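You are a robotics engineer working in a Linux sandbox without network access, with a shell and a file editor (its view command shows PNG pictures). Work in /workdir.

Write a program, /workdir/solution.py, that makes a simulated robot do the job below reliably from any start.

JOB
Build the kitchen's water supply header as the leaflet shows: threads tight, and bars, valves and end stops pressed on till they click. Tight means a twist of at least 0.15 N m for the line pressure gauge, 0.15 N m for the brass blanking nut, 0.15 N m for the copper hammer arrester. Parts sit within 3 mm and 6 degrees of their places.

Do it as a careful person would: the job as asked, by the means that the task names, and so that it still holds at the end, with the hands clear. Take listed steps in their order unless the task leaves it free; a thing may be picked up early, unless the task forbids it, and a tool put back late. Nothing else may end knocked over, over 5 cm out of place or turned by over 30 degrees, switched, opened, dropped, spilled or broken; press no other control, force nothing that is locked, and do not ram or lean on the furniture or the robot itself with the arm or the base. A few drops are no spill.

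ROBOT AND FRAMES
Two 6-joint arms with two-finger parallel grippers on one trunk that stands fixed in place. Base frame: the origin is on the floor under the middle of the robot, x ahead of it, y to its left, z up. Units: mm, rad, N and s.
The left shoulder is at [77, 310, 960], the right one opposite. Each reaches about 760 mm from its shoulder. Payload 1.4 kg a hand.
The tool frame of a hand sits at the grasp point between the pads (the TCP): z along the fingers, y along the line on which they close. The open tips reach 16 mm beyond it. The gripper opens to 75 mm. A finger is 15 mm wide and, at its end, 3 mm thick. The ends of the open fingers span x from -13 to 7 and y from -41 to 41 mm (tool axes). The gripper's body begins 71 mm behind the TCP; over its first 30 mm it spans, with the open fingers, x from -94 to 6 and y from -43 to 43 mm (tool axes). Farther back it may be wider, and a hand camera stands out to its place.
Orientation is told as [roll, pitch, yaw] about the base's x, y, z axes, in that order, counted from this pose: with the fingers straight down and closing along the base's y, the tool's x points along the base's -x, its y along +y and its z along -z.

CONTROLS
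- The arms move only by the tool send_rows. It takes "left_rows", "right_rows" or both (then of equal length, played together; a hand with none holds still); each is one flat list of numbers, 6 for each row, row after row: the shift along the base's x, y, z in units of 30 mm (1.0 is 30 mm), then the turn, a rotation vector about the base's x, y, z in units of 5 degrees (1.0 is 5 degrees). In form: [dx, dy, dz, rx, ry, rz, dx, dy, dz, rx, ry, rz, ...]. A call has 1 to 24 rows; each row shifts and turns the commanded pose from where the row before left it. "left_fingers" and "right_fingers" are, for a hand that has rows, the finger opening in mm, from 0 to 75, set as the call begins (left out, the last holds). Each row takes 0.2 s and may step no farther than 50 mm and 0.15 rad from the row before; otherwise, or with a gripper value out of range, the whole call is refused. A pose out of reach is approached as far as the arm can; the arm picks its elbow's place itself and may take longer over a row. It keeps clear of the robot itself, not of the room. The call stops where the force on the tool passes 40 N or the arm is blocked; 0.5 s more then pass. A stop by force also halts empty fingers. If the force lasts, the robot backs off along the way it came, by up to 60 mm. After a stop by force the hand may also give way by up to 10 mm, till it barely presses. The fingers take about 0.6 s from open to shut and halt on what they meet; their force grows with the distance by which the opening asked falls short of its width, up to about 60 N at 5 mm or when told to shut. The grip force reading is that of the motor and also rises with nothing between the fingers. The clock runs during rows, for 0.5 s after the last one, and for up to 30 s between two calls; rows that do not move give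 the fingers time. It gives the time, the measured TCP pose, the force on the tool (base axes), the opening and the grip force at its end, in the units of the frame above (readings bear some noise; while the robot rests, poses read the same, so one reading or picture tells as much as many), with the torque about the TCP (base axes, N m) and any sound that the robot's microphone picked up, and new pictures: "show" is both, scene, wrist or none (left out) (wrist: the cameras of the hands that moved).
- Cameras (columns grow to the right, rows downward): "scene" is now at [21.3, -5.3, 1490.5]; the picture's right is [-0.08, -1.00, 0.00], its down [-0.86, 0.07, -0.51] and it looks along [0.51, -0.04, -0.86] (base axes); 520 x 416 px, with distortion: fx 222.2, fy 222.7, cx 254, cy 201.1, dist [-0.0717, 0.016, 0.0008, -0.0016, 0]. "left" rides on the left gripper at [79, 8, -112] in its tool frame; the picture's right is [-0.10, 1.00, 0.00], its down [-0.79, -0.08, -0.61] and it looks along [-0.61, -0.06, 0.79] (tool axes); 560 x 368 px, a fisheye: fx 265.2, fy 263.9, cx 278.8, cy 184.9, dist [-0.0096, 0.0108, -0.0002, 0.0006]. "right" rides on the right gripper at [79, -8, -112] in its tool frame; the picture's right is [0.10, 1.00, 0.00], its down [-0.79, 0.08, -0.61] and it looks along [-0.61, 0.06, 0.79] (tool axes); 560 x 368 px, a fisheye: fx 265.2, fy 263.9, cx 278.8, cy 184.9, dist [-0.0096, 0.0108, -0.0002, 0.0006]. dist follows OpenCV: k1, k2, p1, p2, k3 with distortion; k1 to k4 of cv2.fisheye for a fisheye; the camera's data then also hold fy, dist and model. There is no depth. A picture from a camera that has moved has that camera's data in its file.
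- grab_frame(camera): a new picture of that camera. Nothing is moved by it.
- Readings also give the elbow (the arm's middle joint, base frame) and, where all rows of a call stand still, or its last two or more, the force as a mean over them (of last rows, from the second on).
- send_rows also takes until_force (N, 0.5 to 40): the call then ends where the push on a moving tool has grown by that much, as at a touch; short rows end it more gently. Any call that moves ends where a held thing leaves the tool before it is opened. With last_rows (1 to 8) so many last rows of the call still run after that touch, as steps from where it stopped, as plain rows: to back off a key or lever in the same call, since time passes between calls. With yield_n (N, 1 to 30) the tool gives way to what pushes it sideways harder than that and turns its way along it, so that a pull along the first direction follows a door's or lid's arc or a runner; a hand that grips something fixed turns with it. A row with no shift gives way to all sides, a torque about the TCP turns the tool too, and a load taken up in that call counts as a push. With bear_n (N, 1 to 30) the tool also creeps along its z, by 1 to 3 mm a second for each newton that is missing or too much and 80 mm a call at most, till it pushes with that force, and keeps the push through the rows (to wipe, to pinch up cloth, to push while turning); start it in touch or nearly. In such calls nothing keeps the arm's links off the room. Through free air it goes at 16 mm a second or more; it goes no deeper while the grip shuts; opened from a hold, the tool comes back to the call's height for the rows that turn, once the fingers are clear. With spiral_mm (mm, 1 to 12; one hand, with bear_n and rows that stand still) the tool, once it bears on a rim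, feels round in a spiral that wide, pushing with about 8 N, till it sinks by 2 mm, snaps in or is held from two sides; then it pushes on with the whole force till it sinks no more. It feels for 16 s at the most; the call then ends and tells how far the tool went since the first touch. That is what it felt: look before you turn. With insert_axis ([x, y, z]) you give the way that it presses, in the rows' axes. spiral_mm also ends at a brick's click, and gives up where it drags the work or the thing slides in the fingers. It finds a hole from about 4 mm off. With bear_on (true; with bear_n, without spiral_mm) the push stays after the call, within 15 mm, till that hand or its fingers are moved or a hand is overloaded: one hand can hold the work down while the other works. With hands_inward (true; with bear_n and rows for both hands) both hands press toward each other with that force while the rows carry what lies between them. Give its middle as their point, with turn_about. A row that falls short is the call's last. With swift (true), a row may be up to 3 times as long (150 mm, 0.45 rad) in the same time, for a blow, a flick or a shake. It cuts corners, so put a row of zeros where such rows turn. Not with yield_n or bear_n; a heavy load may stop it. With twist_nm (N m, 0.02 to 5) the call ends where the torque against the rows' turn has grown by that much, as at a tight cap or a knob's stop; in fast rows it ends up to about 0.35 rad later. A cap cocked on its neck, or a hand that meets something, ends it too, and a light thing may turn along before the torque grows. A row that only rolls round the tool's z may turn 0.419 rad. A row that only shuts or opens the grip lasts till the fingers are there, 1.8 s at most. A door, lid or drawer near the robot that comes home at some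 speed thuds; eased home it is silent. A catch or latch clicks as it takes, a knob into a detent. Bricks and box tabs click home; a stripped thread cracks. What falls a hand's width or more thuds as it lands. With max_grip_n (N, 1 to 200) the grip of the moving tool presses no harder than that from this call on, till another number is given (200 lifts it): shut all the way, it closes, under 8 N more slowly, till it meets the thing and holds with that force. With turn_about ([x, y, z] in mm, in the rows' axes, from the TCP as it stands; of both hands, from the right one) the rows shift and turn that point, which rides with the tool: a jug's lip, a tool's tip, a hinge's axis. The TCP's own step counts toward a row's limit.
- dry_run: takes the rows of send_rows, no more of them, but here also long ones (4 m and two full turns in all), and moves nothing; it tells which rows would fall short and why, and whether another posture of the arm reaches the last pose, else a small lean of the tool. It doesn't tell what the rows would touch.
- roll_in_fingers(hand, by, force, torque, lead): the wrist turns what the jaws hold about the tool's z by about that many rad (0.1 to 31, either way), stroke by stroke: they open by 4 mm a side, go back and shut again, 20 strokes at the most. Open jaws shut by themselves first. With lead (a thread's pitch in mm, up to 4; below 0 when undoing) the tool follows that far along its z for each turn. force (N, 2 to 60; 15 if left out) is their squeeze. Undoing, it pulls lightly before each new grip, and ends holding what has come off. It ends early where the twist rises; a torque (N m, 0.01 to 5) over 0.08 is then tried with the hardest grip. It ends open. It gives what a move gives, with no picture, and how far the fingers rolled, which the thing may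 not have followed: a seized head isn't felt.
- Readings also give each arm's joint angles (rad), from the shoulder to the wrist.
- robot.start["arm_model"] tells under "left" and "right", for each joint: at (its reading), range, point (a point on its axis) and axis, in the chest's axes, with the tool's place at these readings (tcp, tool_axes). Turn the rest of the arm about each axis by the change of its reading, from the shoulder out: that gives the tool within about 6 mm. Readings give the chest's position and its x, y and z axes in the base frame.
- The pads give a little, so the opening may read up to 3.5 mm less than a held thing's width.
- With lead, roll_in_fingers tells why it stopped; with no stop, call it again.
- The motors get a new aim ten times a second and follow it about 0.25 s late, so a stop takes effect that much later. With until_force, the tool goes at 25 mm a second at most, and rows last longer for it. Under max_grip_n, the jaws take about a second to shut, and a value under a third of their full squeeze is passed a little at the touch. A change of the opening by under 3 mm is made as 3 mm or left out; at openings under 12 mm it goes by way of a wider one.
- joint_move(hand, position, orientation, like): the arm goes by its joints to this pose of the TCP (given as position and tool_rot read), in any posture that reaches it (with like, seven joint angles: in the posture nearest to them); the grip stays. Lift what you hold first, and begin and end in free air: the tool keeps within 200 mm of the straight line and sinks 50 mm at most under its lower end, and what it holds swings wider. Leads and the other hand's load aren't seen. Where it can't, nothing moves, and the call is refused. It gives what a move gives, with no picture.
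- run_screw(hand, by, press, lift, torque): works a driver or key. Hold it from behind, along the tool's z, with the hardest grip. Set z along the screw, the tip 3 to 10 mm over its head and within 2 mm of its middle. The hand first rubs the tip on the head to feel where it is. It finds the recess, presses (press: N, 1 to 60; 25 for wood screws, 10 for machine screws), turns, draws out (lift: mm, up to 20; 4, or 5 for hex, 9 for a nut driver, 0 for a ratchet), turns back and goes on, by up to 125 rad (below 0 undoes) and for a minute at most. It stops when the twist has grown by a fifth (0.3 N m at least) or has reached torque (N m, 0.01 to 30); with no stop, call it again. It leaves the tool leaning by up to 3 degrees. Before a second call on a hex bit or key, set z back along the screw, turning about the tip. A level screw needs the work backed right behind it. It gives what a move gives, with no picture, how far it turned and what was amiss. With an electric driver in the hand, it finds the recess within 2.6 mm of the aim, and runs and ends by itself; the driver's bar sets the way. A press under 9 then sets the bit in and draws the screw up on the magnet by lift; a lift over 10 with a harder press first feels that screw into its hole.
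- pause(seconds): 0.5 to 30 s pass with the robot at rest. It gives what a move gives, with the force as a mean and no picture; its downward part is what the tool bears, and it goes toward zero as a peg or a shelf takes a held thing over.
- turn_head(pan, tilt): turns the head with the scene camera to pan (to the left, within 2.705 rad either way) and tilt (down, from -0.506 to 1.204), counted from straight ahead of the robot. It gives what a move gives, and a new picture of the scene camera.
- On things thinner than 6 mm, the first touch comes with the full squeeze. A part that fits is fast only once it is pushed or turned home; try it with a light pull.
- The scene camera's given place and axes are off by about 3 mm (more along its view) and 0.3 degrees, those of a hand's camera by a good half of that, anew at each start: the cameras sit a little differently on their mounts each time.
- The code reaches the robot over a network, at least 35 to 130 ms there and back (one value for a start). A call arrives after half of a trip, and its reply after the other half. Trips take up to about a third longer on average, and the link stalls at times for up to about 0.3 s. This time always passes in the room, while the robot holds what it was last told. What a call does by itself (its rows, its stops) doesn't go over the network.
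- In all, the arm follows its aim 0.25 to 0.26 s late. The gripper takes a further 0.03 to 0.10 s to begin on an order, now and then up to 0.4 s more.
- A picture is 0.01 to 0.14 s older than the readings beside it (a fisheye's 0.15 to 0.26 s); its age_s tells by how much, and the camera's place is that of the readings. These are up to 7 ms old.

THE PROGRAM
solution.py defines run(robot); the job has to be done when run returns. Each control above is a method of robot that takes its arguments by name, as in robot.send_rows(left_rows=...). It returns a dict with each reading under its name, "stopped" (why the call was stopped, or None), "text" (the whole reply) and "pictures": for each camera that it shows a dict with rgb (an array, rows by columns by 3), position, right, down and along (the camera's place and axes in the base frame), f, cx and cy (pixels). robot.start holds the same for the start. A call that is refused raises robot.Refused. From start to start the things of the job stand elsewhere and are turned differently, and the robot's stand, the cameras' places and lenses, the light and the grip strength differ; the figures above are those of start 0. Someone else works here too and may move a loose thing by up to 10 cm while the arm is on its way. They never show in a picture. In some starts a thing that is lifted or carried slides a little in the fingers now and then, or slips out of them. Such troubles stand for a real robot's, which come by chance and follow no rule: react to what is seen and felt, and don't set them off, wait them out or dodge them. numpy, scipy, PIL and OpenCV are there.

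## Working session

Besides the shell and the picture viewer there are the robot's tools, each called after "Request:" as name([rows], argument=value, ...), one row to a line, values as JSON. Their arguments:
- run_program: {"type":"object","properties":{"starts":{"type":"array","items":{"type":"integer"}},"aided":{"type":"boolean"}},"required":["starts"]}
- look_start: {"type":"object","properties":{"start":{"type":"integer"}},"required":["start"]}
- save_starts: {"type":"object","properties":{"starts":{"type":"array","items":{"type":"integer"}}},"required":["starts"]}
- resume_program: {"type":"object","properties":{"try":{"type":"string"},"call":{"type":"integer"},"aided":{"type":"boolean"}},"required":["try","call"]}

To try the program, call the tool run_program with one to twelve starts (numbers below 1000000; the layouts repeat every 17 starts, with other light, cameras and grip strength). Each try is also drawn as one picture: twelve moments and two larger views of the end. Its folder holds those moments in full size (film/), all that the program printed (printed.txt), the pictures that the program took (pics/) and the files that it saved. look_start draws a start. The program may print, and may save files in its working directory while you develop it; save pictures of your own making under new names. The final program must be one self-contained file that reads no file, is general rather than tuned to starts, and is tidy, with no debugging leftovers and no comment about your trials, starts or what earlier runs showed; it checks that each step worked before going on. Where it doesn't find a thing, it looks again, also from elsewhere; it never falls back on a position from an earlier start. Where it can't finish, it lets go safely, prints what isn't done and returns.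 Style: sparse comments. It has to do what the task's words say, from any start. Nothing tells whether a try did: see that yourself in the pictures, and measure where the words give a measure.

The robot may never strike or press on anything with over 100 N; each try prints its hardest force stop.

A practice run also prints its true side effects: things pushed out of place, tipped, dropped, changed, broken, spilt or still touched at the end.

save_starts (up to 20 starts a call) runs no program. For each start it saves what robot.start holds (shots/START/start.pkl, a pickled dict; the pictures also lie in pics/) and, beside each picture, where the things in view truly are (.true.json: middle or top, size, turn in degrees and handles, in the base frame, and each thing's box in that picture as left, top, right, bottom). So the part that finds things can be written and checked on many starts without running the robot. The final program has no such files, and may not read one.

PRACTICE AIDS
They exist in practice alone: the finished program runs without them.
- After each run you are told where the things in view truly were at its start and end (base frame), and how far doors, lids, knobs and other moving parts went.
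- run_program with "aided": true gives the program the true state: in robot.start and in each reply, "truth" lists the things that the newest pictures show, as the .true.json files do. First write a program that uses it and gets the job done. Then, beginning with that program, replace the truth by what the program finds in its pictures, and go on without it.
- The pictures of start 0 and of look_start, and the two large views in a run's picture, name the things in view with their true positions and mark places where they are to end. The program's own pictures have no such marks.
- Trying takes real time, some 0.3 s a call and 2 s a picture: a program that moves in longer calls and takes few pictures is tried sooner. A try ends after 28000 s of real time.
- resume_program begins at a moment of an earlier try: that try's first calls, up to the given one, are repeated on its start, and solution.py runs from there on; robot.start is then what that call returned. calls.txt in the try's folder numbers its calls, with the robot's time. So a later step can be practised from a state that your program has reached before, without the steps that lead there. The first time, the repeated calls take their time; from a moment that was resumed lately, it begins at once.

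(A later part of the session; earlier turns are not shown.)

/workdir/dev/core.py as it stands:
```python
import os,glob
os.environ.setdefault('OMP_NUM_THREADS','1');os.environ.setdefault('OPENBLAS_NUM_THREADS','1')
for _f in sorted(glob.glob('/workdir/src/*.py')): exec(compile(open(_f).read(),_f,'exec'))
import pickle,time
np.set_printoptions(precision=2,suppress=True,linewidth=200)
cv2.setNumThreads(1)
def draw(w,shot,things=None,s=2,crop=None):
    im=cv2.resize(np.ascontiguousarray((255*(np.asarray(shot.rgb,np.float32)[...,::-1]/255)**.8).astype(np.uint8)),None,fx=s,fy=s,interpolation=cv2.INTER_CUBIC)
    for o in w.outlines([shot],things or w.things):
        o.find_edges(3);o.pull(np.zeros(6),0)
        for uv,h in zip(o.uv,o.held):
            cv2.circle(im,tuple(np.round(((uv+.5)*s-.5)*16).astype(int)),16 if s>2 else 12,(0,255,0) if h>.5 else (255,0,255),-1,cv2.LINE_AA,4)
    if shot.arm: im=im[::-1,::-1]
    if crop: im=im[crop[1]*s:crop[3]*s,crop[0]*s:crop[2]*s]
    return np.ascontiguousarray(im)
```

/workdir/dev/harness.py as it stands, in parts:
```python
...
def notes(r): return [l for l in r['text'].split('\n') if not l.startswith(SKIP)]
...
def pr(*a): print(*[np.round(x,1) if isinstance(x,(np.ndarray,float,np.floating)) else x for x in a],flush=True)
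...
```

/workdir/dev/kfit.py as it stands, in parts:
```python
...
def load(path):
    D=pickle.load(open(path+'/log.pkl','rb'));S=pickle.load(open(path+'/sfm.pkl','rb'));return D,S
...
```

Request:
run_program(starts=[142,145,148,150,136,140,141,146])

```text
start 142: the program ran to its end; ended at 961 s after 536 calls; force stops 0; side effects: mf valve red1 on the floor; picture: runs/035_start142/film.png
truly, at the start (base frame, mm): red test pipe middle [412.0, -253.0, 787.0], turned -94.0 degrees; red test pipe middle [579.0, -264.0, 787.0], turned -94.0 degrees; blue test pipe middle [468.0, -256.0, 787.0], turned -94.0 degrees; blue test pipe middle [635.0, -268.0, 787.0], turned -94.0 degrees; blue test pipe middle [524.0, -260.0, 787.0], turned -94.0 degrees; red header bar middle [524.0, 406.0, 773.0], turned -6.0 degrees; red push-fit valve middle [357.0, -318.0, 754.0], turned 144.0 degrees; brass end stop middle [399.0, 276.0, 763.0], turned -96.0 degrees; red push-fit valve middle [575.0, -336.0, 779.0], turned -4.0 degrees; brass end stop middle [566.0, 259.0, 763.0], turned -96.0 degrees; blue header bar middle [531.0, -436.0, 771.0], turned 19.0 degrees; blue push-fit valve middle [463.0, -328.0, 779.0], turned -4.0 degrees; brass end stop middle [455.0, 270.0, 763.0], turned -96.0 degrees; blue push-fit valve middle [630.0, -339.0, 779.0], turned -4.0 degrees; brass end stop middle [622.0, 253.0, 763.0], turned -96.0 degrees; blue push-fit valve middle [519.0, -332.0, 779.0], turned -4.0 degrees
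truly, at the end (base frame, mm): red test pipe middle [412.0, -253.0, 787.0], turned -94.0 degrees; red test pipe middle [579.0, -264.0, 787.0], turned -94.0 degrees; blue test pipe middle [467.0, -256.0, 787.0], turned -92.0 degrees; blue test pipe middle [635.0, -268.0, 787.0], turned -94.0 degrees; blue test pipe middle [524.0, -260.0, 787.0], turned -94.0 degrees; red header bar middle [638.0, 11.0, 789.0], turned -90.0 degrees; brass end stop middle [399.0, 276.0, 763.0], turned -96.0 degrees; red push-fit valve middle [632.0, 30.0, 824.0], turned -92.0 degrees; brass end stop middle [566.0, 259.0, 763.0], turned -96.0 degrees; blue header bar middle [538.0, 11.0, 789.0], turned -90.0 degrees; blue push-fit valve middle [463.0, -328.0, 779.0], turned -2.0 degrees; brass end stop middle [455.0, 270.0, 763.0], turned -96.0 degrees; blue push-fit valve middle [630.0, -339.0, 779.0], turned -4.0 degrees; brass end stop middle [622.0, 253.0, 763.0], turned -96.0 degrees; blue push-fit valve middle [519.0, -332.0, 779.0], turned -4.0 degrees; brass end stop middle [510.0, 264.0, 763.0], turned -96.0 degrees
#417 the red valve has to be taken another way
#425 the red valve isn't in the fingers
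#484 the red valve can't be found
#536 the red valve can't be found
GAVE UP the valve at port 1 of the red bar won't go on
DONE 5 of 20 t 961.1 cpu 77 real 928 MB 353

start 145: the program ran to its end; ended at 1597 s after 978 calls; force stops 0; side effects: none; picture: runs/035_start145/film.png
truly, at the start (base frame, mm): red test pipe middle [410.0, -193.0, 787.0], turned -95.0 degrees; red test pipe middle [577.0, -208.0, 787.0], turned -95.0 degrees; blue test pipe middle [466.0, -198.0, 787.0], turned -95.0 degrees; blue test pipe middle [633.0, -213.0, 787.0], turned -95.0 degrees; blue test pipe middle [521.0, -203.0, 787.0], turned -95.0 degrees; red header bar middle [522.0, 412.0, 773.0], turned -2.0 degrees; red push-fit valve middle [403.0, -264.0, 779.0], turned -5.0 degrees; brass end stop middle [407.0, 274.0, 763.0], turned -92.0 degrees; red push-fit valve middle [570.0, -280.0, 779.0], turned -5.0 degrees; brass end stop middle [575.0, 269.0, 763.0], turned -92.0 degrees; blue header bar middle [508.0, -340.0, 773.0], turned -5.0 degrees; blue push-fit valve middle [459.0, -270.0, 779.0], turned -5.0 degrees; brass end stop middle [463.0, 272.0, 763.0], turned -92.0 degrees; blue push-fit valve middle [626.0, -285.0, 779.0], turned -5.0 degrees; brass end stop middle [687.0, 263.0, 752.0], turned 94.0 degrees; blue push-fit valve middle [515.0, -275.0, 779.0], turned -5.0 degrees
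truly, at the end (base frame, mm): red test pipe middle [638.0, 80.0, 868.0], turned -68.0 degrees; red test pipe middle [638.0, 140.0, 868.0], turned -70.0 degrees; blue test pipe middle [538.0, 80.0, 868.0], turned -120.0 degrees; blue test pipe middle [538.0, 139.0, 868.0], turned -78.0 degrees; blue test pipe middle [538.0, 20.0, 868.0], turned -118.0 degrees; red header bar middle [638.0, 61.0, 789.0], turned -90.0 degrees; red push-fit valve middle [632.0, 80.0, 823.0], turned -89.0 degrees; brass end stop middle [538.0, 20.0, 900.0], turned 152.0 degrees; red push-fit valve middle [632.0, 140.0, 823.0], turned -90.0 degrees; brass end stop middle [638.0, 80.0, 900.0], turned -129.0 degrees; blue header bar middle [538.0, 61.0, 789.0], turned -90.0 degrees; blue push-fit valve middle [532.0, 20.0, 823.0], turned -90.0 degrees; brass end stop middle [538.0, 80.0, 900.0], turned -179.0 degrees; blue push-fit valve middle [532.0, 139.0, 823.0], turned -89.0 degrees; brass end stop middle [537.0, 139.0, 900.0], turned -168.0 degrees; blue push-fit valve middle [532.0, 80.0, 823.0], turned -89.0 degrees
#589 the arrester sits badly in the fingers
DONE 20 of 20 t 1596.8 cpu 89 real 1653 MB 315

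start 148: the program ran to its end; ended at 1569 s after 934 calls; force stops 0; side effects: none; picture: runs/035_start148/film.png
truly, at the start (base frame, mm): red test pipe middle [401.0, -225.0, 787.0], turned -87.0 degrees; red test pipe middle [569.0, -217.0, 787.0], turned -87.0 degrees; blue test pipe middle [457.0, -222.0, 787.0], turned -87.0 degrees; blue test pipe middle [624.0, -214.0, 787.0], turned -87.0 degrees; blue test pipe middle [513.0, -219.0, 787.0], turned -87.0 degrees; red header bar middle [514.0, 393.0, 773.0], turned 1.0 degrees; red push-fit valve middle [367.0, -293.0, 754.0], turned 177.0 degrees; brass end stop middle [407.0, 249.0, 763.0], turned -89.0 degrees; red push-fit valve middle [572.0, -288.0, 779.0], turned 3.0 degrees; brass end stop middle [575.0, 253.0, 763.0], turned -89.0 degrees; blue header bar middle [519.0, -357.0, 773.0], turned 3.0 degrees; blue push-fit valve middle [460.0, -294.0, 779.0], turned 3.0 degrees; brass end stop middle [463.0, 250.0, 763.0], turned -89.0 degrees; blue push-fit valve middle [647.0, -278.0, 763.0], turned -1.0 degrees; brass end stop middle [631.0, 254.0, 763.0], turned -89.0 degrees; blue push-fit valve middle [516.0, -291.0, 779.0], turned 3.0 degrees
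truly, at the end (base frame, mm): red test pipe middle [638.0, 30.0, 868.0], turned -60.0 degrees; red test pipe middle [639.0, 90.0, 868.0], turned -128.0 degrees; blue test pipe middle [537.0, 30.0, 868.0], turned -11.0 degrees; blue test pipe middle [538.0, 90.0, 868.0], turned -74.0 degrees; blue test pipe middle [538.0, -30.0, 868.0], turned -33.0 degrees; red header bar middle [638.0, 11.0, 789.0], turned -90.0 degrees; red push-fit valve middle [632.0, 90.0, 823.0], turned -90.0 degrees; brass end stop middle [538.0, 89.0, 900.0], turned -50.0 degrees; red push-fit valve middle [632.0, 30.0, 823.0], turned -88.0 degrees; brass end stop middle [638.0, 30.0, 900.0], turned -139.0 degrees; blue header bar middle [538.0, 11.0, 789.0], turned -90.0 degrees; blue push-fit valve middle [532.0, 30.0, 823.0], turned -90.0 degrees; brass end stop middle [538.0, -31.0, 900.0], turned -56.0 degrees; blue push-fit valve middle [532.0, 90.0, 823.0], turned -90.0 degrees; brass end stop middle [638.0, 90.0, 900.0], turned -107.0 degrees; blue push-fit valve middle [532.0, -30.0, 823.0], turned -90.0 degrees
#428 the red valve hasn't clicked
DONE 20 of 20 t 1569.4 cpu 121 real 1781 MB 297

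start 150: the program ran to its end; ended at 1770 s after 1084 calls; force stops 0; side effects: none; picture: runs/035_start150/film.png
truly, at the start (base frame, mm): red test pipe middle [412.0, -184.0, 787.0], turned -88.0 degrees; red test pipe middle [580.0, -179.0, 787.0], turned -88.0 degrees; blue test pipe middle [468.0, -183.0, 787.0], turned -88.0 degrees; blue test pipe middle [636.0, -177.0, 787.0], turned -88.0 degrees; blue test pipe middle [524.0, -181.0, 787.0], turned -88.0 degrees; red header bar middle [546.0, 444.0, 773.0], turned -2.0 degrees; red push-fit valve middle [369.0, -259.0, 755.0], turned -165.0 degrees; brass end stop middle [377.0, 310.0, 752.0], turned 84.0 degrees; red push-fit valve middle [582.0, -251.0, 779.0], turned 2.0 degrees; brass end stop middle [599.0, 300.0, 763.0], turned -92.0 degrees; blue header bar middle [528.0, -319.0, 773.0], turned 2.0 degrees; blue push-fit valve middle [470.0, -255.0, 779.0], turned 2.0 degrees; brass end stop middle [487.0, 304.0, 763.0], turned -92.0 degrees; blue push-fit valve middle [638.0, -249.0, 779.0], turned 2.0 degrees; brass end stop middle [655.0, 298.0, 763.0], turned -92.0 degrees; blue push-fit valve middle [526.0, -253.0, 779.0], turned 2.0 degrees
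truly, at the end (base frame, mm): red test pipe middle [638.0, 80.0, 868.0], turned -62.0 degrees; red test pipe middle [638.0, 140.0, 868.0], turned -71.0 degrees; blue test pipe middle [539.0, 80.0, 868.0], turned -9.0 degrees; blue test pipe middle [538.0, 140.0, 868.0], turned -80.0 degrees; blue test pipe middle [538.0, 20.0, 868.0], turned -38.0 degrees; red header bar middle [638.0, 61.0, 789.0], turned -90.0 degrees; red push-fit valve middle [632.0, 140.0, 823.0], turned -91.0 degrees; brass end stop middle [538.0, 140.0, 900.0], turned -166.0 degrees; red push-fit valve middle [632.0, 80.0, 823.0], turned -91.0 degrees; brass end stop middle [539.0, 80.0, 900.0], turned -130.0 degrees; blue header bar middle [538.0, 61.0, 789.0], turned -90.0 degrees; blue push-fit valve middle [532.0, 20.0, 823.0], turned -90.0 degrees; brass end stop middle [638.0, 80.0, 900.0], turned -167.0 degrees; blue push-fit valve middle [532.0, 140.0, 823.0], turned -90.0 degrees; brass end stop middle [538.0, 19.0, 900.0], turned -128.0 degrees; blue push-fit valve middle [532.0, 80.0, 823.0], turned -89.0 degrees
#571 the red valve hasn't clicked
#607 the red valve sits badly in the fingers
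DONE 20 of 20 t 1770.2 cpu 124 real 1906 MB 360

start 136: the program ran to its end; ended at 1466 s after 933 calls; force stops 0; side effects: none; picture: runs/035_start136/film.png
truly, at the start (base frame, mm): red test pipe middle [367.0, -225.0, 787.0], turned -91.0 degrees; red test pipe middle [535.0, -227.0, 787.0], turned -91.0 degrees; blue test pipe middle [423.0, -226.0, 787.0], turned -91.0 degrees; blue test pipe middle [591.0, -228.0, 787.0], turned -91.0 degrees; blue test pipe middle [479.0, -226.0, 787.0], turned -91.0 degrees; red header bar middle [461.0, 421.0, 773.0], turned 6.0 degrees; red push-fit valve middle [319.0, -287.0, 755.0], turned -164.0 degrees; brass end stop middle [365.0, 268.0, 763.0], turned -84.0 degrees; red push-fit valve middle [535.0, -299.0, 779.0], turned -1.0 degrees; brass end stop middle [532.0, 285.0, 763.0], turned -84.0 degrees; blue header bar middle [477.0, -364.0, 773.0], turned -1.0 degrees; blue push-fit valve middle [423.0, -298.0, 779.0], turned -1.0 degrees; brass end stop middle [420.0, 274.0, 763.0], turned -84.0 degrees; blue push-fit valve middle [591.0, -300.0, 779.0], turned -1.0 degrees; brass end stop middle [588.0, 290.0, 763.0], turned -84.0 degrees; blue push-fit valve middle [479.0, -298.0, 779.0], turned -1.0 degrees
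truly, at the end (base frame, mm): red test pipe middle [588.0, 30.0, 868.0], turned -61.0 degrees; red test pipe middle [589.0, 90.0, 868.0], turned -128.0 degrees; blue test pipe middle [488.0, 29.0, 868.0], turned -17.0 degrees; blue test pipe middle [488.0, 90.0, 868.0], turned -68.0 degrees; blue test pipe middle [488.0, -30.0, 868.0], turned -123.0 degrees; red header bar middle [588.0, 11.0, 789.0], turned -90.0 degrees; red push-fit valve middle [582.0, 89.0, 823.0], turned -87.0 degrees; brass end stop middle [488.0, 89.0, 900.0], turned -30.0 degrees; red push-fit valve middle [582.0, 30.0, 823.0], turned -91.0 degrees; brass end stop middle [488.0, -30.0, 900.0], turned -145.0 degrees; blue header bar middle [488.0, 11.0, 789.0], turned -90.0 degrees; blue push-fit valve middle [482.0, -30.0, 823.0], turned -90.0 degrees; brass end stop middle [488.0, 29.0, 900.0], turned -76.0 degrees; blue push-fit valve middle [482.0, 90.0, 823.0], turned -91.0 degrees; brass end stop middle [588.0, 30.0, 900.0], turned -118.0 degrees; blue push-fit valve middle [482.0, 30.0, 823.0], turned -91.0 degrees
#547 the left arm can't reach [579. -85. 874.]
DONE 20 of 20 t 1466.0 cpu 87 real 1633 MB 303

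start 140: the program ran to its end; ended at 1430 s after 793 calls; force stops 0; side effects: none; picture: runs/035_start140/film.png
truly, at the start (base frame, mm): red test pipe middle [368.0, -292.0, 787.0], turned -87.0 degrees; red test pipe middle [536.0, -283.0, 787.0], turned -87.0 degrees; blue test pipe middle [424.0, -289.0, 787.0], turned -87.0 degrees; blue test pipe middle [592.0, -280.0, 787.0], turned -87.0 degrees; blue test pipe middle [480.0, -286.0, 787.0], turned -87.0 degrees; red header bar middle [479.0, 325.0, 773.0], turned 0.0 degrees; red push-fit valve middle [354.0, -351.0, 763.0], turned -177.0 degrees; brass end stop middle [330.0, 136.0, 753.0], turned 56.0 degrees; red push-fit valve middle [540.0, -355.0, 779.0], turned 3.0 degrees; brass end stop middle [536.0, 183.0, 763.0], turned -90.0 degrees; blue header bar middle [487.0, -424.0, 773.0], turned 3.0 degrees; blue push-fit valve middle [428.0, -361.0, 779.0], turned 3.0 degrees; brass end stop middle [424.0, 183.0, 763.0], turned -90.0 degrees; blue push-fit valve middle [596.0, -352.0, 779.0], turned 3.0 degrees; brass end stop middle [592.0, 183.0, 763.0], turned -90.0 degrees; blue push-fit valve middle [484.0, -358.0, 779.0], turned 3.0 degrees
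truly, at the end (base frame, mm): red test pipe middle [588.0, -20.0, 868.0], turned -130.0 degrees; red test pipe middle [588.0, 39.0, 868.0], turned -129.0 degrees; blue test pipe middle [488.0, -20.0, 868.0], turned -39.0 degrees; blue test pipe middle [488.0, 40.0, 868.0], turned -64.0 degrees; blue test pipe middle [488.0, -80.0, 868.0], turned -81.0 degrees; red header bar middle [588.0, -39.0, 789.0], turned -90.0 degrees; red push-fit valve middle [582.0, 40.0, 823.0], turned -90.0 degrees; brass end stop middle [488.0, -20.0, 900.0], turned 14.0 degrees; red push-fit valve middle [582.0, -20.0, 823.0], turned -90.0 degrees; brass end stop middle [588.0, -20.0, 900.0], turned -150.0 degrees; blue header bar middle [488.0, -39.0, 789.0], turned -90.0 degrees; blue push-fit valve middle [482.0, -20.0, 823.0], turned -90.0 degrees; brass end stop middle [488.0, -80.0, 900.0], turned -110.0 degrees; blue push-fit valve middle [482.0, 40.0, 823.0], turned -90.0 degrees; brass end stop middle [588.0, 39.0, 900.0], turned -129.0 degrees; blue push-fit valve middle [482.0, -80.0, 823.0], turned -90.0 degrees
DONE 20 of 20 t 1430.0 cpu 85 real 1492 MB 303

start 141: the program ran to its end; ended at 1369 s after 774 calls; force stops 0; side effects: none; picture: runs/035_start141/film.png
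truly, at the start (base frame, mm): red test pipe middle [354.0, -190.0, 787.0], turned -85.0 degrees; red test pipe middle [521.0, -177.0, 787.0], turned -85.0 degrees; blue test pipe middle [410.0, -185.0, 787.0], turned -85.0 degrees; blue test pipe middle [577.0, -172.0, 787.0], turned -85.0 degrees; blue test pipe middle [466.0, -181.0, 787.0], turned -85.0 degrees; red header bar middle [494.0, 473.0, 773.0], turned 2.0 degrees; red push-fit valve middle [341.0, -249.0, 763.0], turned 163.0 degrees; brass end stop middle [387.0, 328.0, 763.0], turned -88.0 degrees; red push-fit valve middle [527.0, -248.0, 779.0], turned 5.0 degrees; brass end stop middle [555.0, 332.0, 763.0], turned -88.0 degrees; blue header bar middle [474.0, -358.0, 770.0], turned -10.0 degrees; blue push-fit valve middle [416.0, -257.0, 779.0], turned 5.0 degrees; brass end stop middle [443.0, 329.0, 763.0], turned -88.0 degrees; blue push-fit valve middle [583.0, -244.0, 779.0], turned 5.0 degrees; brass end stop middle [611.0, 334.0, 763.0], turned -88.0 degrees; blue push-fit valve middle [471.0, -253.0, 779.0], turned 5.0 degrees
truly, at the end (base frame, mm): red test pipe middle [588.0, 130.0, 868.0], turned -68.0 degrees; red test pipe middle [588.0, 190.0, 868.0], turned -42.0 degrees; blue test pipe middle [488.0, 130.0, 868.0], turned -26.0 degrees; blue test pipe middle [488.0, 189.0, 868.0], turned -107.0 degrees; blue test pipe middle [488.0, 70.0, 868.0], turned -124.0 degrees; red header bar middle [588.0, 111.0, 789.0], turned -90.0 degrees; red push-fit valve middle [582.0, 190.0, 823.0], turned -90.0 degrees; brass end stop middle [387.0, 328.0, 763.0], turned -88.0 degrees; red push-fit valve middle [582.0, 130.0, 823.0], turned -90.0 degrees; brass end stop middle [555.0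, 333.0, 763.0], turned -89.0 degrees; blue header bar middle [488.0, 111.0, 789.0], turned -90.0 degrees; blue push-fit valve middle [482.0, 70.0, 823.0], turned -90.0 degrees; brass end stop middle [443.0, 329.0, 763.0], turned -88.0 degrees; blue push-fit valve middle [482.0, 190.0, 823.0], turned -90.0 degrees; brass end stop middle [611.0, 334.0, 763.0], turned -88.0 degrees; blue push-fit valve middle [482.0, 130.0, 823.0], turned -90.0 degrees
#763 stopped in row 13 (left hand): the held thing left the tool; the commanded pose is now the
#764 the stop isn't in the fingers
#774 there is no way to take the stop
#774 there is no way to take the stop
#774 there is no way to take the stop
#774 there is no way to take the stop
#774 there is no way to take the stop
#774 there is no way to take the stop
#774 there is no way to take the stop
#774 there is no way to take the stop
DONE 15 of 20 t 1368.7 cpu 104 real 1445 MB 397

start 146: the program ran to its end; ended at 1460 s after 872 calls; force stops 0; side effects: none; picture: runs/035_start146/film.png
truly, at the start (base frame, mm): red test pipe middle [370.0, -233.0, 787.0], turned -90.0 degrees; red test pipe middle [538.0, -233.0, 787.0], turned -90.0 degrees; blue test pipe middle [426.0, -233.0, 787.0], turned -90.0 degrees; blue test pipe middle [594.0, -233.0, 787.0], turned -90.0 degrees; blue test pipe middle [482.0, -233.0, 787.0], turned -90.0 degrees; red header bar middle [495.0, 431.0, 773.0], turned -7.0 degrees; red push-fit valve middle [370.0, -305.0, 779.0], turned 0.0 degrees; brass end stop middle [366.0, 304.0, 763.0], turned -97.0 degrees; red push-fit valve middle [538.0, -305.0, 779.0], turned 0.0 degrees; brass end stop middle [533.0, 283.0, 763.0], turned -97.0 degrees; blue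 header bar middle [481.0, -371.0, 773.0], turned 0.0 degrees; blue push-fit valve middle [426.0, -305.0, 779.0], turned 0.0 degrees; brass end stop middle [422.0, 297.0, 763.0], turned -97.0 degrees; blue push-fit valve middle [594.0, -305.0, 779.0], turned 0.0 degrees; brass end stop middle [589.0, 276.0, 763.0], turned -97.0 degrees; blue push-fit valve middle [482.0, -305.0, 779.0], turned 0.0 degrees
truly, at the end (base frame, mm): red test pipe middle [588.0, 80.0, 868.0], turned -45.0 degrees; red test pipe middle [588.0, 140.0, 868.0], turned -134.0 degrees; blue test pipe middle [488.0, 20.0, 868.0], turned -132.0 degrees; blue test pipe middle [488.0, 80.0, 868.0], turned -66.0 degrees; blue test pipe middle [488.0, 140.0, 868.0], turned -5.0 degrees; red header bar middle [588.0, 61.0, 789.0], turned -90.0 degrees; red push-fit valve middle [582.0, 80.0, 823.0], turned -90.0 degrees; brass end stop middle [488.0, 20.0, 900.0], turned 162.0 degrees; red push-fit valve middle [590.0, 145.0, 823.0], turned 159.0 degrees; brass end stop middle [588.0, 140.0, 900.0], turned -140.0 degrees; blue header bar middle [488.0, 61.0, 789.0], turned -90.0 degrees; blue push-fit valve middle [482.0, 80.0, 823.0], turned -91.0 degrees; brass end stop middle [488.0, 80.0, 900.0], turned -49.0 degrees; blue push-fit valve middle [482.0, 140.0, 823.0], turned -91.0 degrees; brass end stop middle [488.0, 140.0, 900.0], turned -110.0 degrees; blue push-fit valve middle [482.0, 20.0, 823.0], turned -91.0 degrees
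DONE 20 of 20 t 1460.3 cpu 77 real 1530 MB 307
```

```bash
cd /workdir; grep -n "red valve" runs/035_start146/log.txt | cut -c1-220 | head -80
```

```text
4:board 73; tray 72; red bar 64; arrester 67; stop 56; stop 62; stop 63; stop 63; stop 65; tray 69; blue bar 60; red valve 70; blue valve 66; blue valve 69; red valve 63; blue valve 70; red pipe 58; blue pipe 60; blue pi
204:LEG red valve right False 2.5 h [ 0.  0. 40.] from (-89, 0) to (120, 0) [343.4 -70.7 739.3] [0. 0. 1.]
205:  #376 t=651.6 lever red valve -36.0 5.3 3.4
206:  #376 look red valve q [75] [ 365.8 -299.2  749.3] [ -0.3  -0.3 -92.2]
207:  #384 t=669.5 lever red valve -36.0 3.4 3.4
208:  #384 look red valve q [65] [341.  -71.5 753.6] [  0.3   0.8 120.2] inhand [ 0.5 -0.2 40.2] (0, 0)
209:  #390 t=676.3 lever red valve -40.0 6.0 1.0
210:  #390 look red valve q [68] [344.  -71.2 740.3] [-0.4  0.1 85.3]
211:LEG red valve left True 0.4 h [ 0.  0. 40.] from (-115, 35) to (-20, 35) [583.2  79.3 793.6] [ 0. -0.  1.]
212:  #393 t=686.3 lever red valve 32.0 16.4 -2.0
213:  #393 look red valve q [60] [343.3 -69.6 739.2] [  0.3   0.1 121.9]
214:  #399 t=698.6 lever red valve 0.0 11.9 11.9
215:  #399 look red valve q [69] [583.8  78.5 822.7] [  0.2  -1.4 178.7] inhand [ 0.5  0.4 39.1] (161, 35)
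216:  #401 t=702.0 lower red valve 0 [0. 0. 0.] [-0.3  0.3 11.2 -0.3  0.1  0.1]
217:  #402 t=702.0 lever red valve 0.0 12.6 12.6
218:  #402 look red valve q [71] [583.4  79.2 804.7] [  0.    0.7 179.7] inhand [ 0.5  0.3 39.1] (161, 34)
219:  #402 t=702.0 lower red valve 0 [0. 0. 0.] [ 0.3 -0.1 11.1 -0.6 -0.4 -0.1]
220:  #403 t=704.2 press red valve 4 [-1.1  0.   5.8] [ 1.  -0.2  5.9 -0.2 -0.2  0. ]
221:  #404 t=705.6 press red valve 9 [-7.2  4.4  9.6] [ 0.1 -1.   5.2 -0.2 -0.4 -0. ]
222:  #405 t=707.0 press red valve 14 [-1.8  0.4 14.4] [-0.4 -0.4  5.  -0.1 -0.4 -0.1]
224:  #406 t=708.4 press red valve 19 [ 2.7 -2.4 18.7] [-1.8  0.8  0.2 -0.   0.2  0.2]
225:  #410 t=713.5 lever red valve 0.0 15.1 15.1
226:  #410 look red valve q [76] [583.3  79.1 793.7] [ -0.2   0.2 179.2]
227:  #410 t=713.5 check red valve [-0.2  0.2  0.1] [ 0.2  0.5 -0.5]
229:LEG red valve right False 2.5 h [ 0.  0. 40.] from (-89, 0) to (120, 0) [343.3 -70.7 739.3] [0. 0. 1.]
230:  #413 t=722.8 lever red valve 32.0 5.8 1.2
231:  #413 look red valve q [71] [ 533.3 -299.   749.7] [ -0.1   0.1 -49.7]
232:  #420 t=739.0 lever red valve -40.0 2.3 2.3
233:  #420 look red valve q [63] [342.2 -69.6 754.9] [  0.6  -0.1 140.3] inhand [-0.6  0.2 38. ] (-20, 0)
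234:  #426 t=746.1 lever red valve 32.0 4.3 0.1
235:  #426 look red valve q [65] [341.3 -71.1 740. ] [ -0.2   0.1 169.2]
236:LEG red valve left True 0.3 h [ 0.  0. 40.] from (-31, 30) to (-20, 30) [583.4 139.3 793.6] [ 0. -0.  1.]
237:  #429 t=755.8 lever red valve 4.0 1.4 1.4
238:  #429 look red valve q [57, 64] [340.7 -69.8 739.2] [   0.1   -0.  -166.6]
239:  #436 t=770.0 lever red valve 20.0 5.7 -3.6
240:  #436 look red valve q [56, 55, 55] [582.6 133.7 821.5] [   2.7    0.8 -160.3] inhand [-2.9 -4.8 37.2] (140, 28)
241:  #441 t=776.6 lower red valve 0 [0. 0. 0.] [-0.1  0.7 11.3  0.2  0.3  0. ]
242:  #442 t=776.6 lever red valve -4.0 1.3 1.3
243:  #442 look red valve q [60] [583.2 138.9 804.4] [  0.8   0.  179.9] inhand [-2.9 -4.8 37.1] (140, 28)
244:  #442 t=776.6 lower red valve 0 [0. 0. 0.] [-0.  -0.4 10.8 -0.1  0.1  0.1]
245:  #443 t=778.8 press red valve 4 [1.6 0.5 6.2] [ 0.  -0.4  5.5 -0.1 -0.4 -0.1]
246:  #444 t=780.2 press red valve 9 [ 0.3  0.5 10.7] [ 0.5 -0.   5.7  0.  -0.4 -0. ]
247:  #445 t=781.6 press red valve 14 [-0.9  1.  14.4] [ 0.6 -0.7  5.6 -0.2 -0.2 -0. ]
249:  #446 t=783.1 press red valve 19 [-3.4  0.1 17.8] [-1.2  0.   1.5 -0.1  0.1  0.1]
250:  #450 t=787.7 lever red valve -12.0 -3.9 -5.6
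251:  #450 look red valve q [60] [583.3 139.2 793.4] [  -0.7   -0.6 -177.4]
252:  #450 t=787.7 check red valve [ 0.   0.1 -0.2] [ 0.5 -0.   2.8]
```

```bash
cd /workdir && awk '/checkpoint 04/,0' runs/035_start142/log.txt | cut -c1-220 | head -70
```

```text
== checkpoint 04 at call 415 t=724.8 cpu 49
LEG red valve right False 9.8 h [-0.8  2.3 59.2] from (10, -4) to (70, 68) [434.8 158.7 739.3] [0. 0. 1.]
  #417 t=733.8 bearings right 39 68 209
  #417 t=733.8 lever red valve 0.0 21.0 21.0
  #417 look red valve q [70] [ 327.4 -329.3  746.1] [35.6 68.  64. ]
!! #417 t=733.8 Trouble('the red valve has to be taken another way')
the red valve has to be taken another way
LEG red valve right False 8.9 h [-0.8  2.3 56.8] from (8, -4, -5) to (70, 68) [434.8 158.7 739.3] [0. 0. 1.]
  #419 t=739.6 lever red valve -4.0 17.8 17.8
  #419 look red valve q [70] [ 327.2 -329.3  746.5] [36.4 68.6 64.1]
  #425  ['heard: thud']
!! #425 t=746.3 Lost("the red valve isn't in the fingers")
the red valve isn't in the fingers
  #426  ['heard: thud, thud']
  #432 t=756.6 examine red valve [ 319.5 -324.6  748.7] [0.9 0.1 0.3] 1 9 -41 0
!! #484 t=861.8 Trouble("the red valve can't be found")
the red valve can't be found
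!! #536 t=961.1 Trouble("the red valve can't be found")
the red valve can't be found
```

```bash
cd /workdir && awk '/checkpoint 14/,0' runs/035_start141/log.txt | cut -c1-220 | head -60
```

```text
== checkpoint 14 at call 756 t=1335.8 cpu 82
LEG stop left True 1.1 h [ 0.  0. 20.] from (61, 35) to (-10, 35) [585.2 134.  887. ] [0. 0. 1.]
  #759 look stop q [75] [494.9 335.4 749.3] [ 0.2 -0.1  0.4]
  #763 stopped in row 13 (left hand): the held thing left the tool; the commanded pose is now the measured one ['heard: thud']
!! #763 t=1354.2 Stopped('stopped in row 13 (left hand): the held thing left the tool; the commanded pose is now the measured one')
stopped in row 13 (left hand): the held thing left the tool; the commanded pose is now the measured one
!! #764 t=1355.0 Lost("the stop isn't in the fingers")
the stop isn't in the fingers
  #770 t=1361.8 examine stop [555.1 187.9 927.2] [0. 0. 1.] 1 24 -7 0
  #774 t=1368.7 examine stop [645.2 308.  748.7] [ 0. -1.  0.] 7 71 51 33
LEG stop left True inf h [ 0.  0. 13.] from (-98, 98, -86) to (0, -180) [585.5 133.8 887. ] [0. 0. 1.]
!! #774 t=1368.7 Trouble('there is no way to take the stop')
there is no way to take the stop
LEG stop left True inf h [ 0.  0. 13.] from (-98, 98, -86) to (0, -180) [585.5 133.8 887. ] [0. 0. 1.]
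!! #774 t=1368.7 Trouble('there is no way to take the stop')
there is no way to take the stop
LEG stop left True inf h [ 0.  0. 13.] from (-98, 98, -86) to (0, -180) [585.5 133.8 887. ] [0. 0. 1.]
!! #774 t=1368.7 Trouble('there is no way to take the stop')
there is no way to take the stop
LEG stop left True inf h [ 0.  0. 13.] from (-98, 98, -86) to (0, -180) [585.5 133.8 887. ] [0. 0. 1.]
!! #774 t=1368.7 Trouble('there is no way to take the stop')
there is no way to take the stop
LEG stop left True inf h [ 0.  0. 13.] from (-98, 98, -86) to (0, -180) [585.5 133.8 887. ] [0. 0. 1.]
!! #774 t=1368.7 Trouble('there is no way to take the stop')
there is no way to take the stop
LEG stop left True inf h [ 0.  0. 13.] from (-98, 98, -86) to (0, -180) [585.5 133.8 887. ] [0. 0. 1.]
!! #774 t=1368.7 Trouble('there is no way to take the stop')
there is no way to take the stop
LEG stop left True inf h [ 0.  0. 13.] from (-98, 98, -86) to (0, -180) [585.5 133.8 887. ] [0. 0. 1.]
!! #774 t=1368.7 Trouble('there is no way to take the stop')
there is no way to take the stop
LEG stop left True inf h [ 0.  0. 13.] from (-98, 98, -86) to (0, -180) [585.5 133.8 887. ] [0. 0. 1.]
!! #774 t=1368.7 Trouble('there is no way to take the stop')
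```

```bash
cd /workdir && ls runs/035_start142/ | grep -E "ov_04[12]" ; ls runs/035_start142/pics | tail -70 | head -12; ls -la runs/035_start14[126]/calls.pkl; python3 dev/sh.py 2 0.8 0,0,1120,736 runs/035_start142/ov_0417_right.jpg runs/035_start142/ov_0419_right.jpg; cat dev/sh.py
```

```text
ov_0415_right.jpg
ov_0417_right.jpg
ov_0419_right.jpg
510_left.json
510_left.png
513_right.json
513_right.png
515_right.json
515_right.png
518_left.json
518_left.png
521_right.json
521_right.png
524_right.json
524_right.png
-rw-r--r-- 1 agent agent 47168203 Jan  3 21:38 runs/035_start141/calls.pkl
-rw-r--r-- 1 agent agent 41002489 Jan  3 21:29 runs/035_start142/calls.pkl
-rw-r--r-- 1 agent agent 46108296 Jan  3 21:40 runs/035_start146/calls.pkl
import sys,cv2
from sheet import sheet
# usage: sh.py cols scale x0,y0,x1,y1 files...
cols=int(sys.argv[1]);s=float(sys.argv[2]);c=[int(x) for x in sys.argv[3].split(',')]
ims=[cv2.imread(f)[c[1]:c[3],c[0]:c[2]] for f in sys.argv[4:]]
sheet(ims,'/workdir/v/a.png',cols,s,[f.split('/')[-1][:-4] for f in sys.argv[4:]])
```

View /workdir/v/a.png

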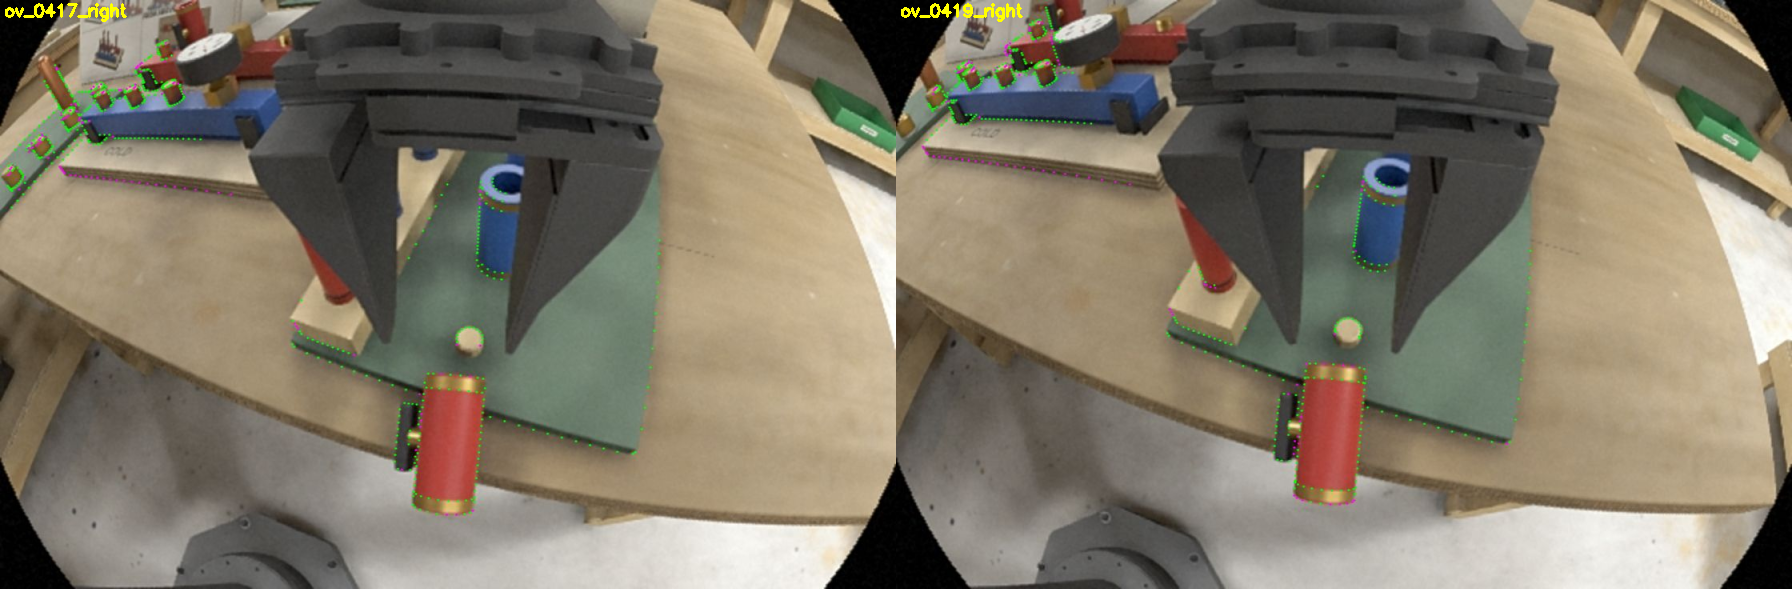

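```bash
cd /workdir/dev && cat > t37.py <<'E'
from harness import *
import sys
run,a,b=sys.argv[1],int(sys.argv[2]),int(sys.argv[3])
f=open('/workdir/runs/'+run+'/calls.pkl','rb')
while True:
    try:n,name,kw,d=pickle.load(f)
    except Exception:break
    if n>b:break
    if n>=a:
        side='left' if 'left_rows' in kw or kw.get('camera')=='left' else 'right'
        pr(n,name,side,len(kw.get(side+'_rows',[]))//6,kw.get(side+'_fingers'),d.get('time'),*[np.array(d[side+k])*m for k,m in(('_position',1),('_tool_rot',57.3),('_wrist_force',1),('_finger_gap',1),('_finger_force',1)) if side+k in d],notes(d) if name!='grab_frame' else '')
E
python3 t37.py 035_start142 416 428 | cut -c1-200; grep -h "^LEG.*valve" ../runs/03*/log.txt | grep -v "h \[ 0.  0. 4" | cut -c1-150 | head -70
```

```text
416 send_rows right 15 40.0 733.8 [ 384.5 -316.8  819.4] [0.  0.9 7.7] [ 1.6 -0.6 -0.3] 39.4 0.1 []
417 grab_frame right 0 None None 
418 send_rows right 3 33.0 739.6 [ 381.7 -317.7  818.7] [-5.2  1.   5.5] [ 2.1  1.2 -0.7] 32.5 0.2 []
419 grab_frame right 0 None None 
420 send_rows right 7 None 742.0 [ 388.2 -316.5  781.8] [-5.5  0.3  5.5] [0.1 0.2 7.3] 32.4 0.1 []
421 send_rows right 1 None 742.8 [ 387.8 -316.5  780.8] [-5.5  0.2  5.5] [-3.6 -0.4  8.6] 32.4 0.0 []
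422 send_rows right 1 None 743.6 [ 389.1 -317.4  780.5] [-5.6 -0.1  5.4] [0.2 0.1 9.2] 32.4 0.0 []
423 send_rows right 1 None 744.4 [ 388.5 -318.3  780.1] [-5.5  0.1  5.3] [-1.9 -0.4  9.2] 32.4 0.1 []
424 send_rows right 1 None 745.3 [ 389.3 -316.5  779.5] [-5.5 -0.1  5.4] [-2.7 -0.3  9.7] 32.4 0.0 []
425 send_rows right 1 0.0 746.3 [ 377.6 -317.5  768.4] [-5.6  2.6  5.5] [-0.1 -0.1  5.5] 0.0 35.5 ['heard: thud']
426 send_rows right 1 10.0 747.3 [ 375.5 -317.6  769.8] [-5.6  3.2  5.1] [-2.2  0.6  4.2] 9.9 0.1 ['heard: thud, thud']
427 send_rows right 7 None 749.3 [ 365.2 -317.2  813.9] [-5.4  5.6  5.1] [ 0.   0.2 -0.5] 10.0 0.1 []
428 send_rows right 1 None 750.3 [ 359.5 -317.   816.3] [-5.3  7.   4.9] [ 0.3  0.  -0.7] 10.0 0.0 []
LEG red valve left False 6.3 h [-2.   3.5 46.5] from (-51, 49) to (-130, -52) [387.4 160.2 739.2] [0. 0. 1.]
LEG red valve right False 11.3 h [-1.2  2.1 49.2] from (13, -4, 11) to (80, 68) [438.2  -0.4 739.4] [0. 0. 1.]
LEG red valve left False 7.3 h [-2.   3.5 46. ] from (-4, 50, -5) to (-140, -60) [434.8  50.5 739.4] [0. 0. 1.]
LEG red valve left False 5.7 h [ 0.  0. 12.] from (1, 53) to (-150, -38) [369.8  -4.  752.4] [0.9 0.5 0. ]
LEG red valve left False 5.7 h [ 0.  0. 12.] from (-1, 53) to (-150, -38) [369.8  -4.  752.4] [0.9 0.5 0. ]
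LEG red valve right True 3.0 h [ 0.  0. 52.] from (74, 70) to (-20, 69) [636.5  29.7 793.4] [ 0. -0.  1.]
LEG red valve right False 16.6 h [ 1.  0. 29.] from (-2, 15) to (120, 0) [ 371.5 -134.9  752.3] [0.9 0.5 0. ]
LEG red valve right False 13.0 h [-1.4 -3.8 56. ] from (30, 31, 4) to (150, -60) [436.5  -0.4 739.3] [0. 0. 1.]
LEG red valve left False 5.7 h [ 0.  0. 12.] from (0, 53) to (-150, -38) [371.5 105.1 752.3] [0.9 0.5 0. ]
LEG red valve left False 8.8 h [-0.6  0.8 29. ] from (-60, 19) to (-120, -40) [372.6 132.3 752.3] [ 0.9 -0.5  0. ]
LEG red valve left False 11.7 h [-1.2  2.1 49.2] from (30, -23, 12) to (10, 68) [397.7  -2.3 739.3] [0. 0. 1.]
LEG blue valve right False 17.7 h [ 1.5  3.3 29. ] from (-1, 38) to (60, 40) [422.8 103.3 752.2] [-0.9  0.5  0. ]
LEG blue valve left False 12.2 h [-0.7  4.  56. ] from (-31, 30) to (-130, -60) [397.7 117.8 739.2] [0. 0. 1.]
LEG red valve right False 6.2 h [-0.8 -1.4 49.7] from (-52, -25) to (120, 52) [392.   10.3 739.3] [0. 0. 1.]
LEG red valve left False 5.7 h [ 0.  0. 12.] from (-2, 53) to (-150, -38) [366.9  35.6 752.3] [0.9 0.5 0. ]
LEG red valve left False 7.4 h [-1.  -1.8 49.5] from (-149, -30, -9) to (-80, 60) [432.   50.1 739.3] [0. 0. 1.]
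LEG red valve left False 5.7 h [ 0.  0. 12.] from (-1, 52) to (-150, -38) [366.9  35.6 752.3] [0.9 0.5 0. ]
LEG red valve right False 8.5 h [ 0.  0. 56.] from (81, 37, -12) to (150, -52) [387.3   9.4 739.3] [0. 0. 1.]
LEG red valve right False 11.7 h [ 0.   1.6 59.7] from (-78, -37) to (90, 52) [390.7 -86.  739.4] [0. 0. 1.]
LEG red valve right False 8.8 h [ 0.  0. 56.] from (35, 30, -10) to (160, -60) [390.4  99.8 739.2] [0. 0. 1.]
LEG blue valve right False 8.3 h [-0.6  0.8 29. ] from (7, 50) to (120, -40) [375.5 -45.8 752.2] [-0.9 -0.5  0. ]
LEG blue valve left False 7.0 h [ 1.6  1.3 49.5] from (-150, -29) to (30, 60) [390.4  99.7 739.2] [0. 0. 1.]
LEG blue valve left True 6.7 h [ 0.  0. 56.] from (-149, -30) to (50, 60) [489.4 189.5 793.6] [ 0. -0.  1.]
LEG blue valve right False 5.9 h [ 0.  0. 12.] from (1, 75) to (-30, -15) [375.6 -74.8 752.2] [-0.9  0.5  0. ]
LEG blue valve right False 9.2 h [ 0.  0. 56.] from (150, -22) to (40, 68) [349.4 217.8 739.2] [0. 0. 1.]
LEG blue valve left False 8.2 h [-0.6 -0.8 29. ] from (-120, 13) to (-120, -40) [374.5  43.3 752.2] [-0.9  0.5  0. ]
LEG blue valve right False 11.3 h [-0.8 -2.3 59.2] from (151, -23, -4) to (100, 68) [349.4  57.8 739.2] [0. 0. 1.]
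LEG red valve left False 5.5 h [-2.   3.5 46.5] from (-51, 50) to (-130, -52) [388.  120.9 739.2] [0. 0. 1.]
LEG red valve right False 4.5 h [ 0.  0. 56.] from (81, 37, -12) to (150, -52) [386.7   9.8 739.2] [0. 0. 1.]
LEG red valve right False 6.2 h [-0.5  1.5 57.3] from (-78, -38, 16) to (90, 52) [385.2 -85.6 739.4] [0. 0. 1.]
LEG red valve right False 4.7 h [ 0.  0. 56.] from (35, 30, -9) to (150, -60) [390.6 -60.3 739.2] [0. 0. 1.]
LEG red valve right False 7.7 h [ 0.   0.  53.6] from (13, -4, 11) to (60, 68) [435.5 162.4 739.4] [0. 0. 1.]
LEG red valve right True 2.5 h [ 0.  0. 52.] from (78, 70) to (0, 69) [638.6  82.3 793.7] [ 0. -0.  1.]
LEG red valve right False 11.1 h [ 1.  -0.2 29. ] from (-2, 13) to (120, -10) [423.3  16.  752.2] [-0.9 -0.5  0. ]
LEG red valve left False 6.1 h [ 0.  0. 56.] from (-150, -38) to (-80, 52) [438.2   1.5 739.2] [0. 0. 1.]
LEG red valve left False 13.6 h [ 0.  0. 15.] from (-23, 45) to (0, 45) [398.2 -78.5 797.2] [ 0. -0. -1.]
LEG red valve left False 13.2 h [0. 0. 2.] from (-90, 53) to (-120, -38) [383.7  96.4 752.2] [0.5 0.9 0. ]
LEG red valve left False 7.7 h [-1.4  3.8 53.6] from (-120, 31, -4) to (-150, -60) [398.2   1.6 739.2] [0. 0. 1.]
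LEG blue valve right False 12.6 h [ 1.5  3.3 29. ] from (-1, 38) to (60, 40) [423.3 -12.9 752.2] [-0.9  0.5  0. ]
LEG blue valve right False 6.4 h [-0.4  2.  57.1] from (147, -31, -3) to (70, 60) [438.1 121.6 739.2] [0. 0. 1.]
LEG red valve right False 3.4 h [ 0.   0.  53.6] from (-53, -32) to (120, 45) [397.3  11.2 739.3] [0. 0. 1.]
LEG red valve left False 13.3 h [ 0.  0. 15.] from (-10, 38) to (-90, 38) [437.3  91.1 797.3] [ 0. -0. -1.]
LEG red valve left False 12.9 h [0. 0. 2.] from (30, 52) to (-120, -38) [382.8  26.  752.3] [0.5 0.9 0. ]
LEG red valve left False 7.3 h [-0.7 -1.9 57.1] from (60, -30, -3) to (-80, 60) [437.3  51.1 739.3] [0. 0. 1.]
LEG red valve left False 5.5 h [-2.   3.5 46.5] from (-51, 50) to (-130, -52) [383.3 164.7 739.2] [0. 0. 1.]
LEG red valve right False 5.9 h [ 0.   2.  57.1] from (-78, -30) to (10, 60) [392.4  35.7 739.2] [0. 0. 1.]
LEG red valve right False 5.3 h [ 0.  0. 56.] from (35, 30, -9) to (140, -60) [385.3 -55.8 739.2] [0. 0. 1.]
LEG red valve right False 9.8 h [-0.8  2.3 59.2] from (10, -4) to (70, 68) [434.8 158.7 739.3] [0. 0. 1.]
LEG red valve right False 8.9 h [-0.8  2.3 56.8] from (8, -4, -5) to (70, 68) [434.8 158.7 739.3] [0. 0. 1.]
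LEG red valve right True 2.8 h [ 0.  0. 52.] from (74, 70) to (-20, 69) [636.6  25.2 793.3] [ 0. -0.  1.]
LEG red valve right False 11.5 h [ 1.  -0.2 29. ] from (-3, 14) to (120, -10) [421.6   9.9 752.3] [-0.9 -0.5  0. ]
LEG red valve left False 5.8 h [ 0.  0. 56.] from (-151, -38) to (-80, 52) [436.5  -4.5 739.3] [0. 0. 1.]
LEG red valve left False 13.5 h [ 0.  0. 15.] from (-11, 45) to (-110, 45) [396.5 -84.5 797.3] [ 0. -0. -1.]
LEG red valve left False 13.1 h [0. 0. 2.] from (10, 53) to (-120, -38) [382.   90.5 752.3] [0.5 0.9 0. ]
LEG red valve left False 7.4 h [ 0.   0.  53.6] from (61, -23, -7) to (-80, 68) [436.5  -4.3 739.3] [0. 0. 1.]
LEG blue valve right False 12.6 h [ 1.5  3.3 29. ] from (-1, 38) to (90, 50) [425.5  -4.3 752.3] [-1.  0.  0.]
LEG blue valve left False 6.3 h [-1.4  3.8 54.1] from (1, 38) to (-130, -52) [436.5 115.7 739.3] [0. 0. 1.]
LEG red valve right False 3.3 h [ 0.   0.  53.6] from (-53, -32) to (120, 45) [396.2   5.9 739.4] [0. 0. 1.]
LEG red valve left False 13.3 h [ 0.  0. 15.] from (-11, 38) to (-80, 38) [436.1  85.8 797.4] [ 0. -0. -1.]
LEG red valve left False 13.0 h [0. 0. 2.] from (41, 52) to (-120, -38) [381.6 140.7 752.4] [0.5 0.9 0. ]
LEG red valve left False 7.4 h [-0.8 -2.3 56.8] from (60, -23, -3) to (-80, 68) [ 436.1 -114.2  739.4] [0. 0. 1.]
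LEG red valve left False 5.6 h [-0.7 -1.9 57.1] from (-151, -31, -3) to (-80, 60) [436.1  45.7 739.4] [0. 0. 1.]
```

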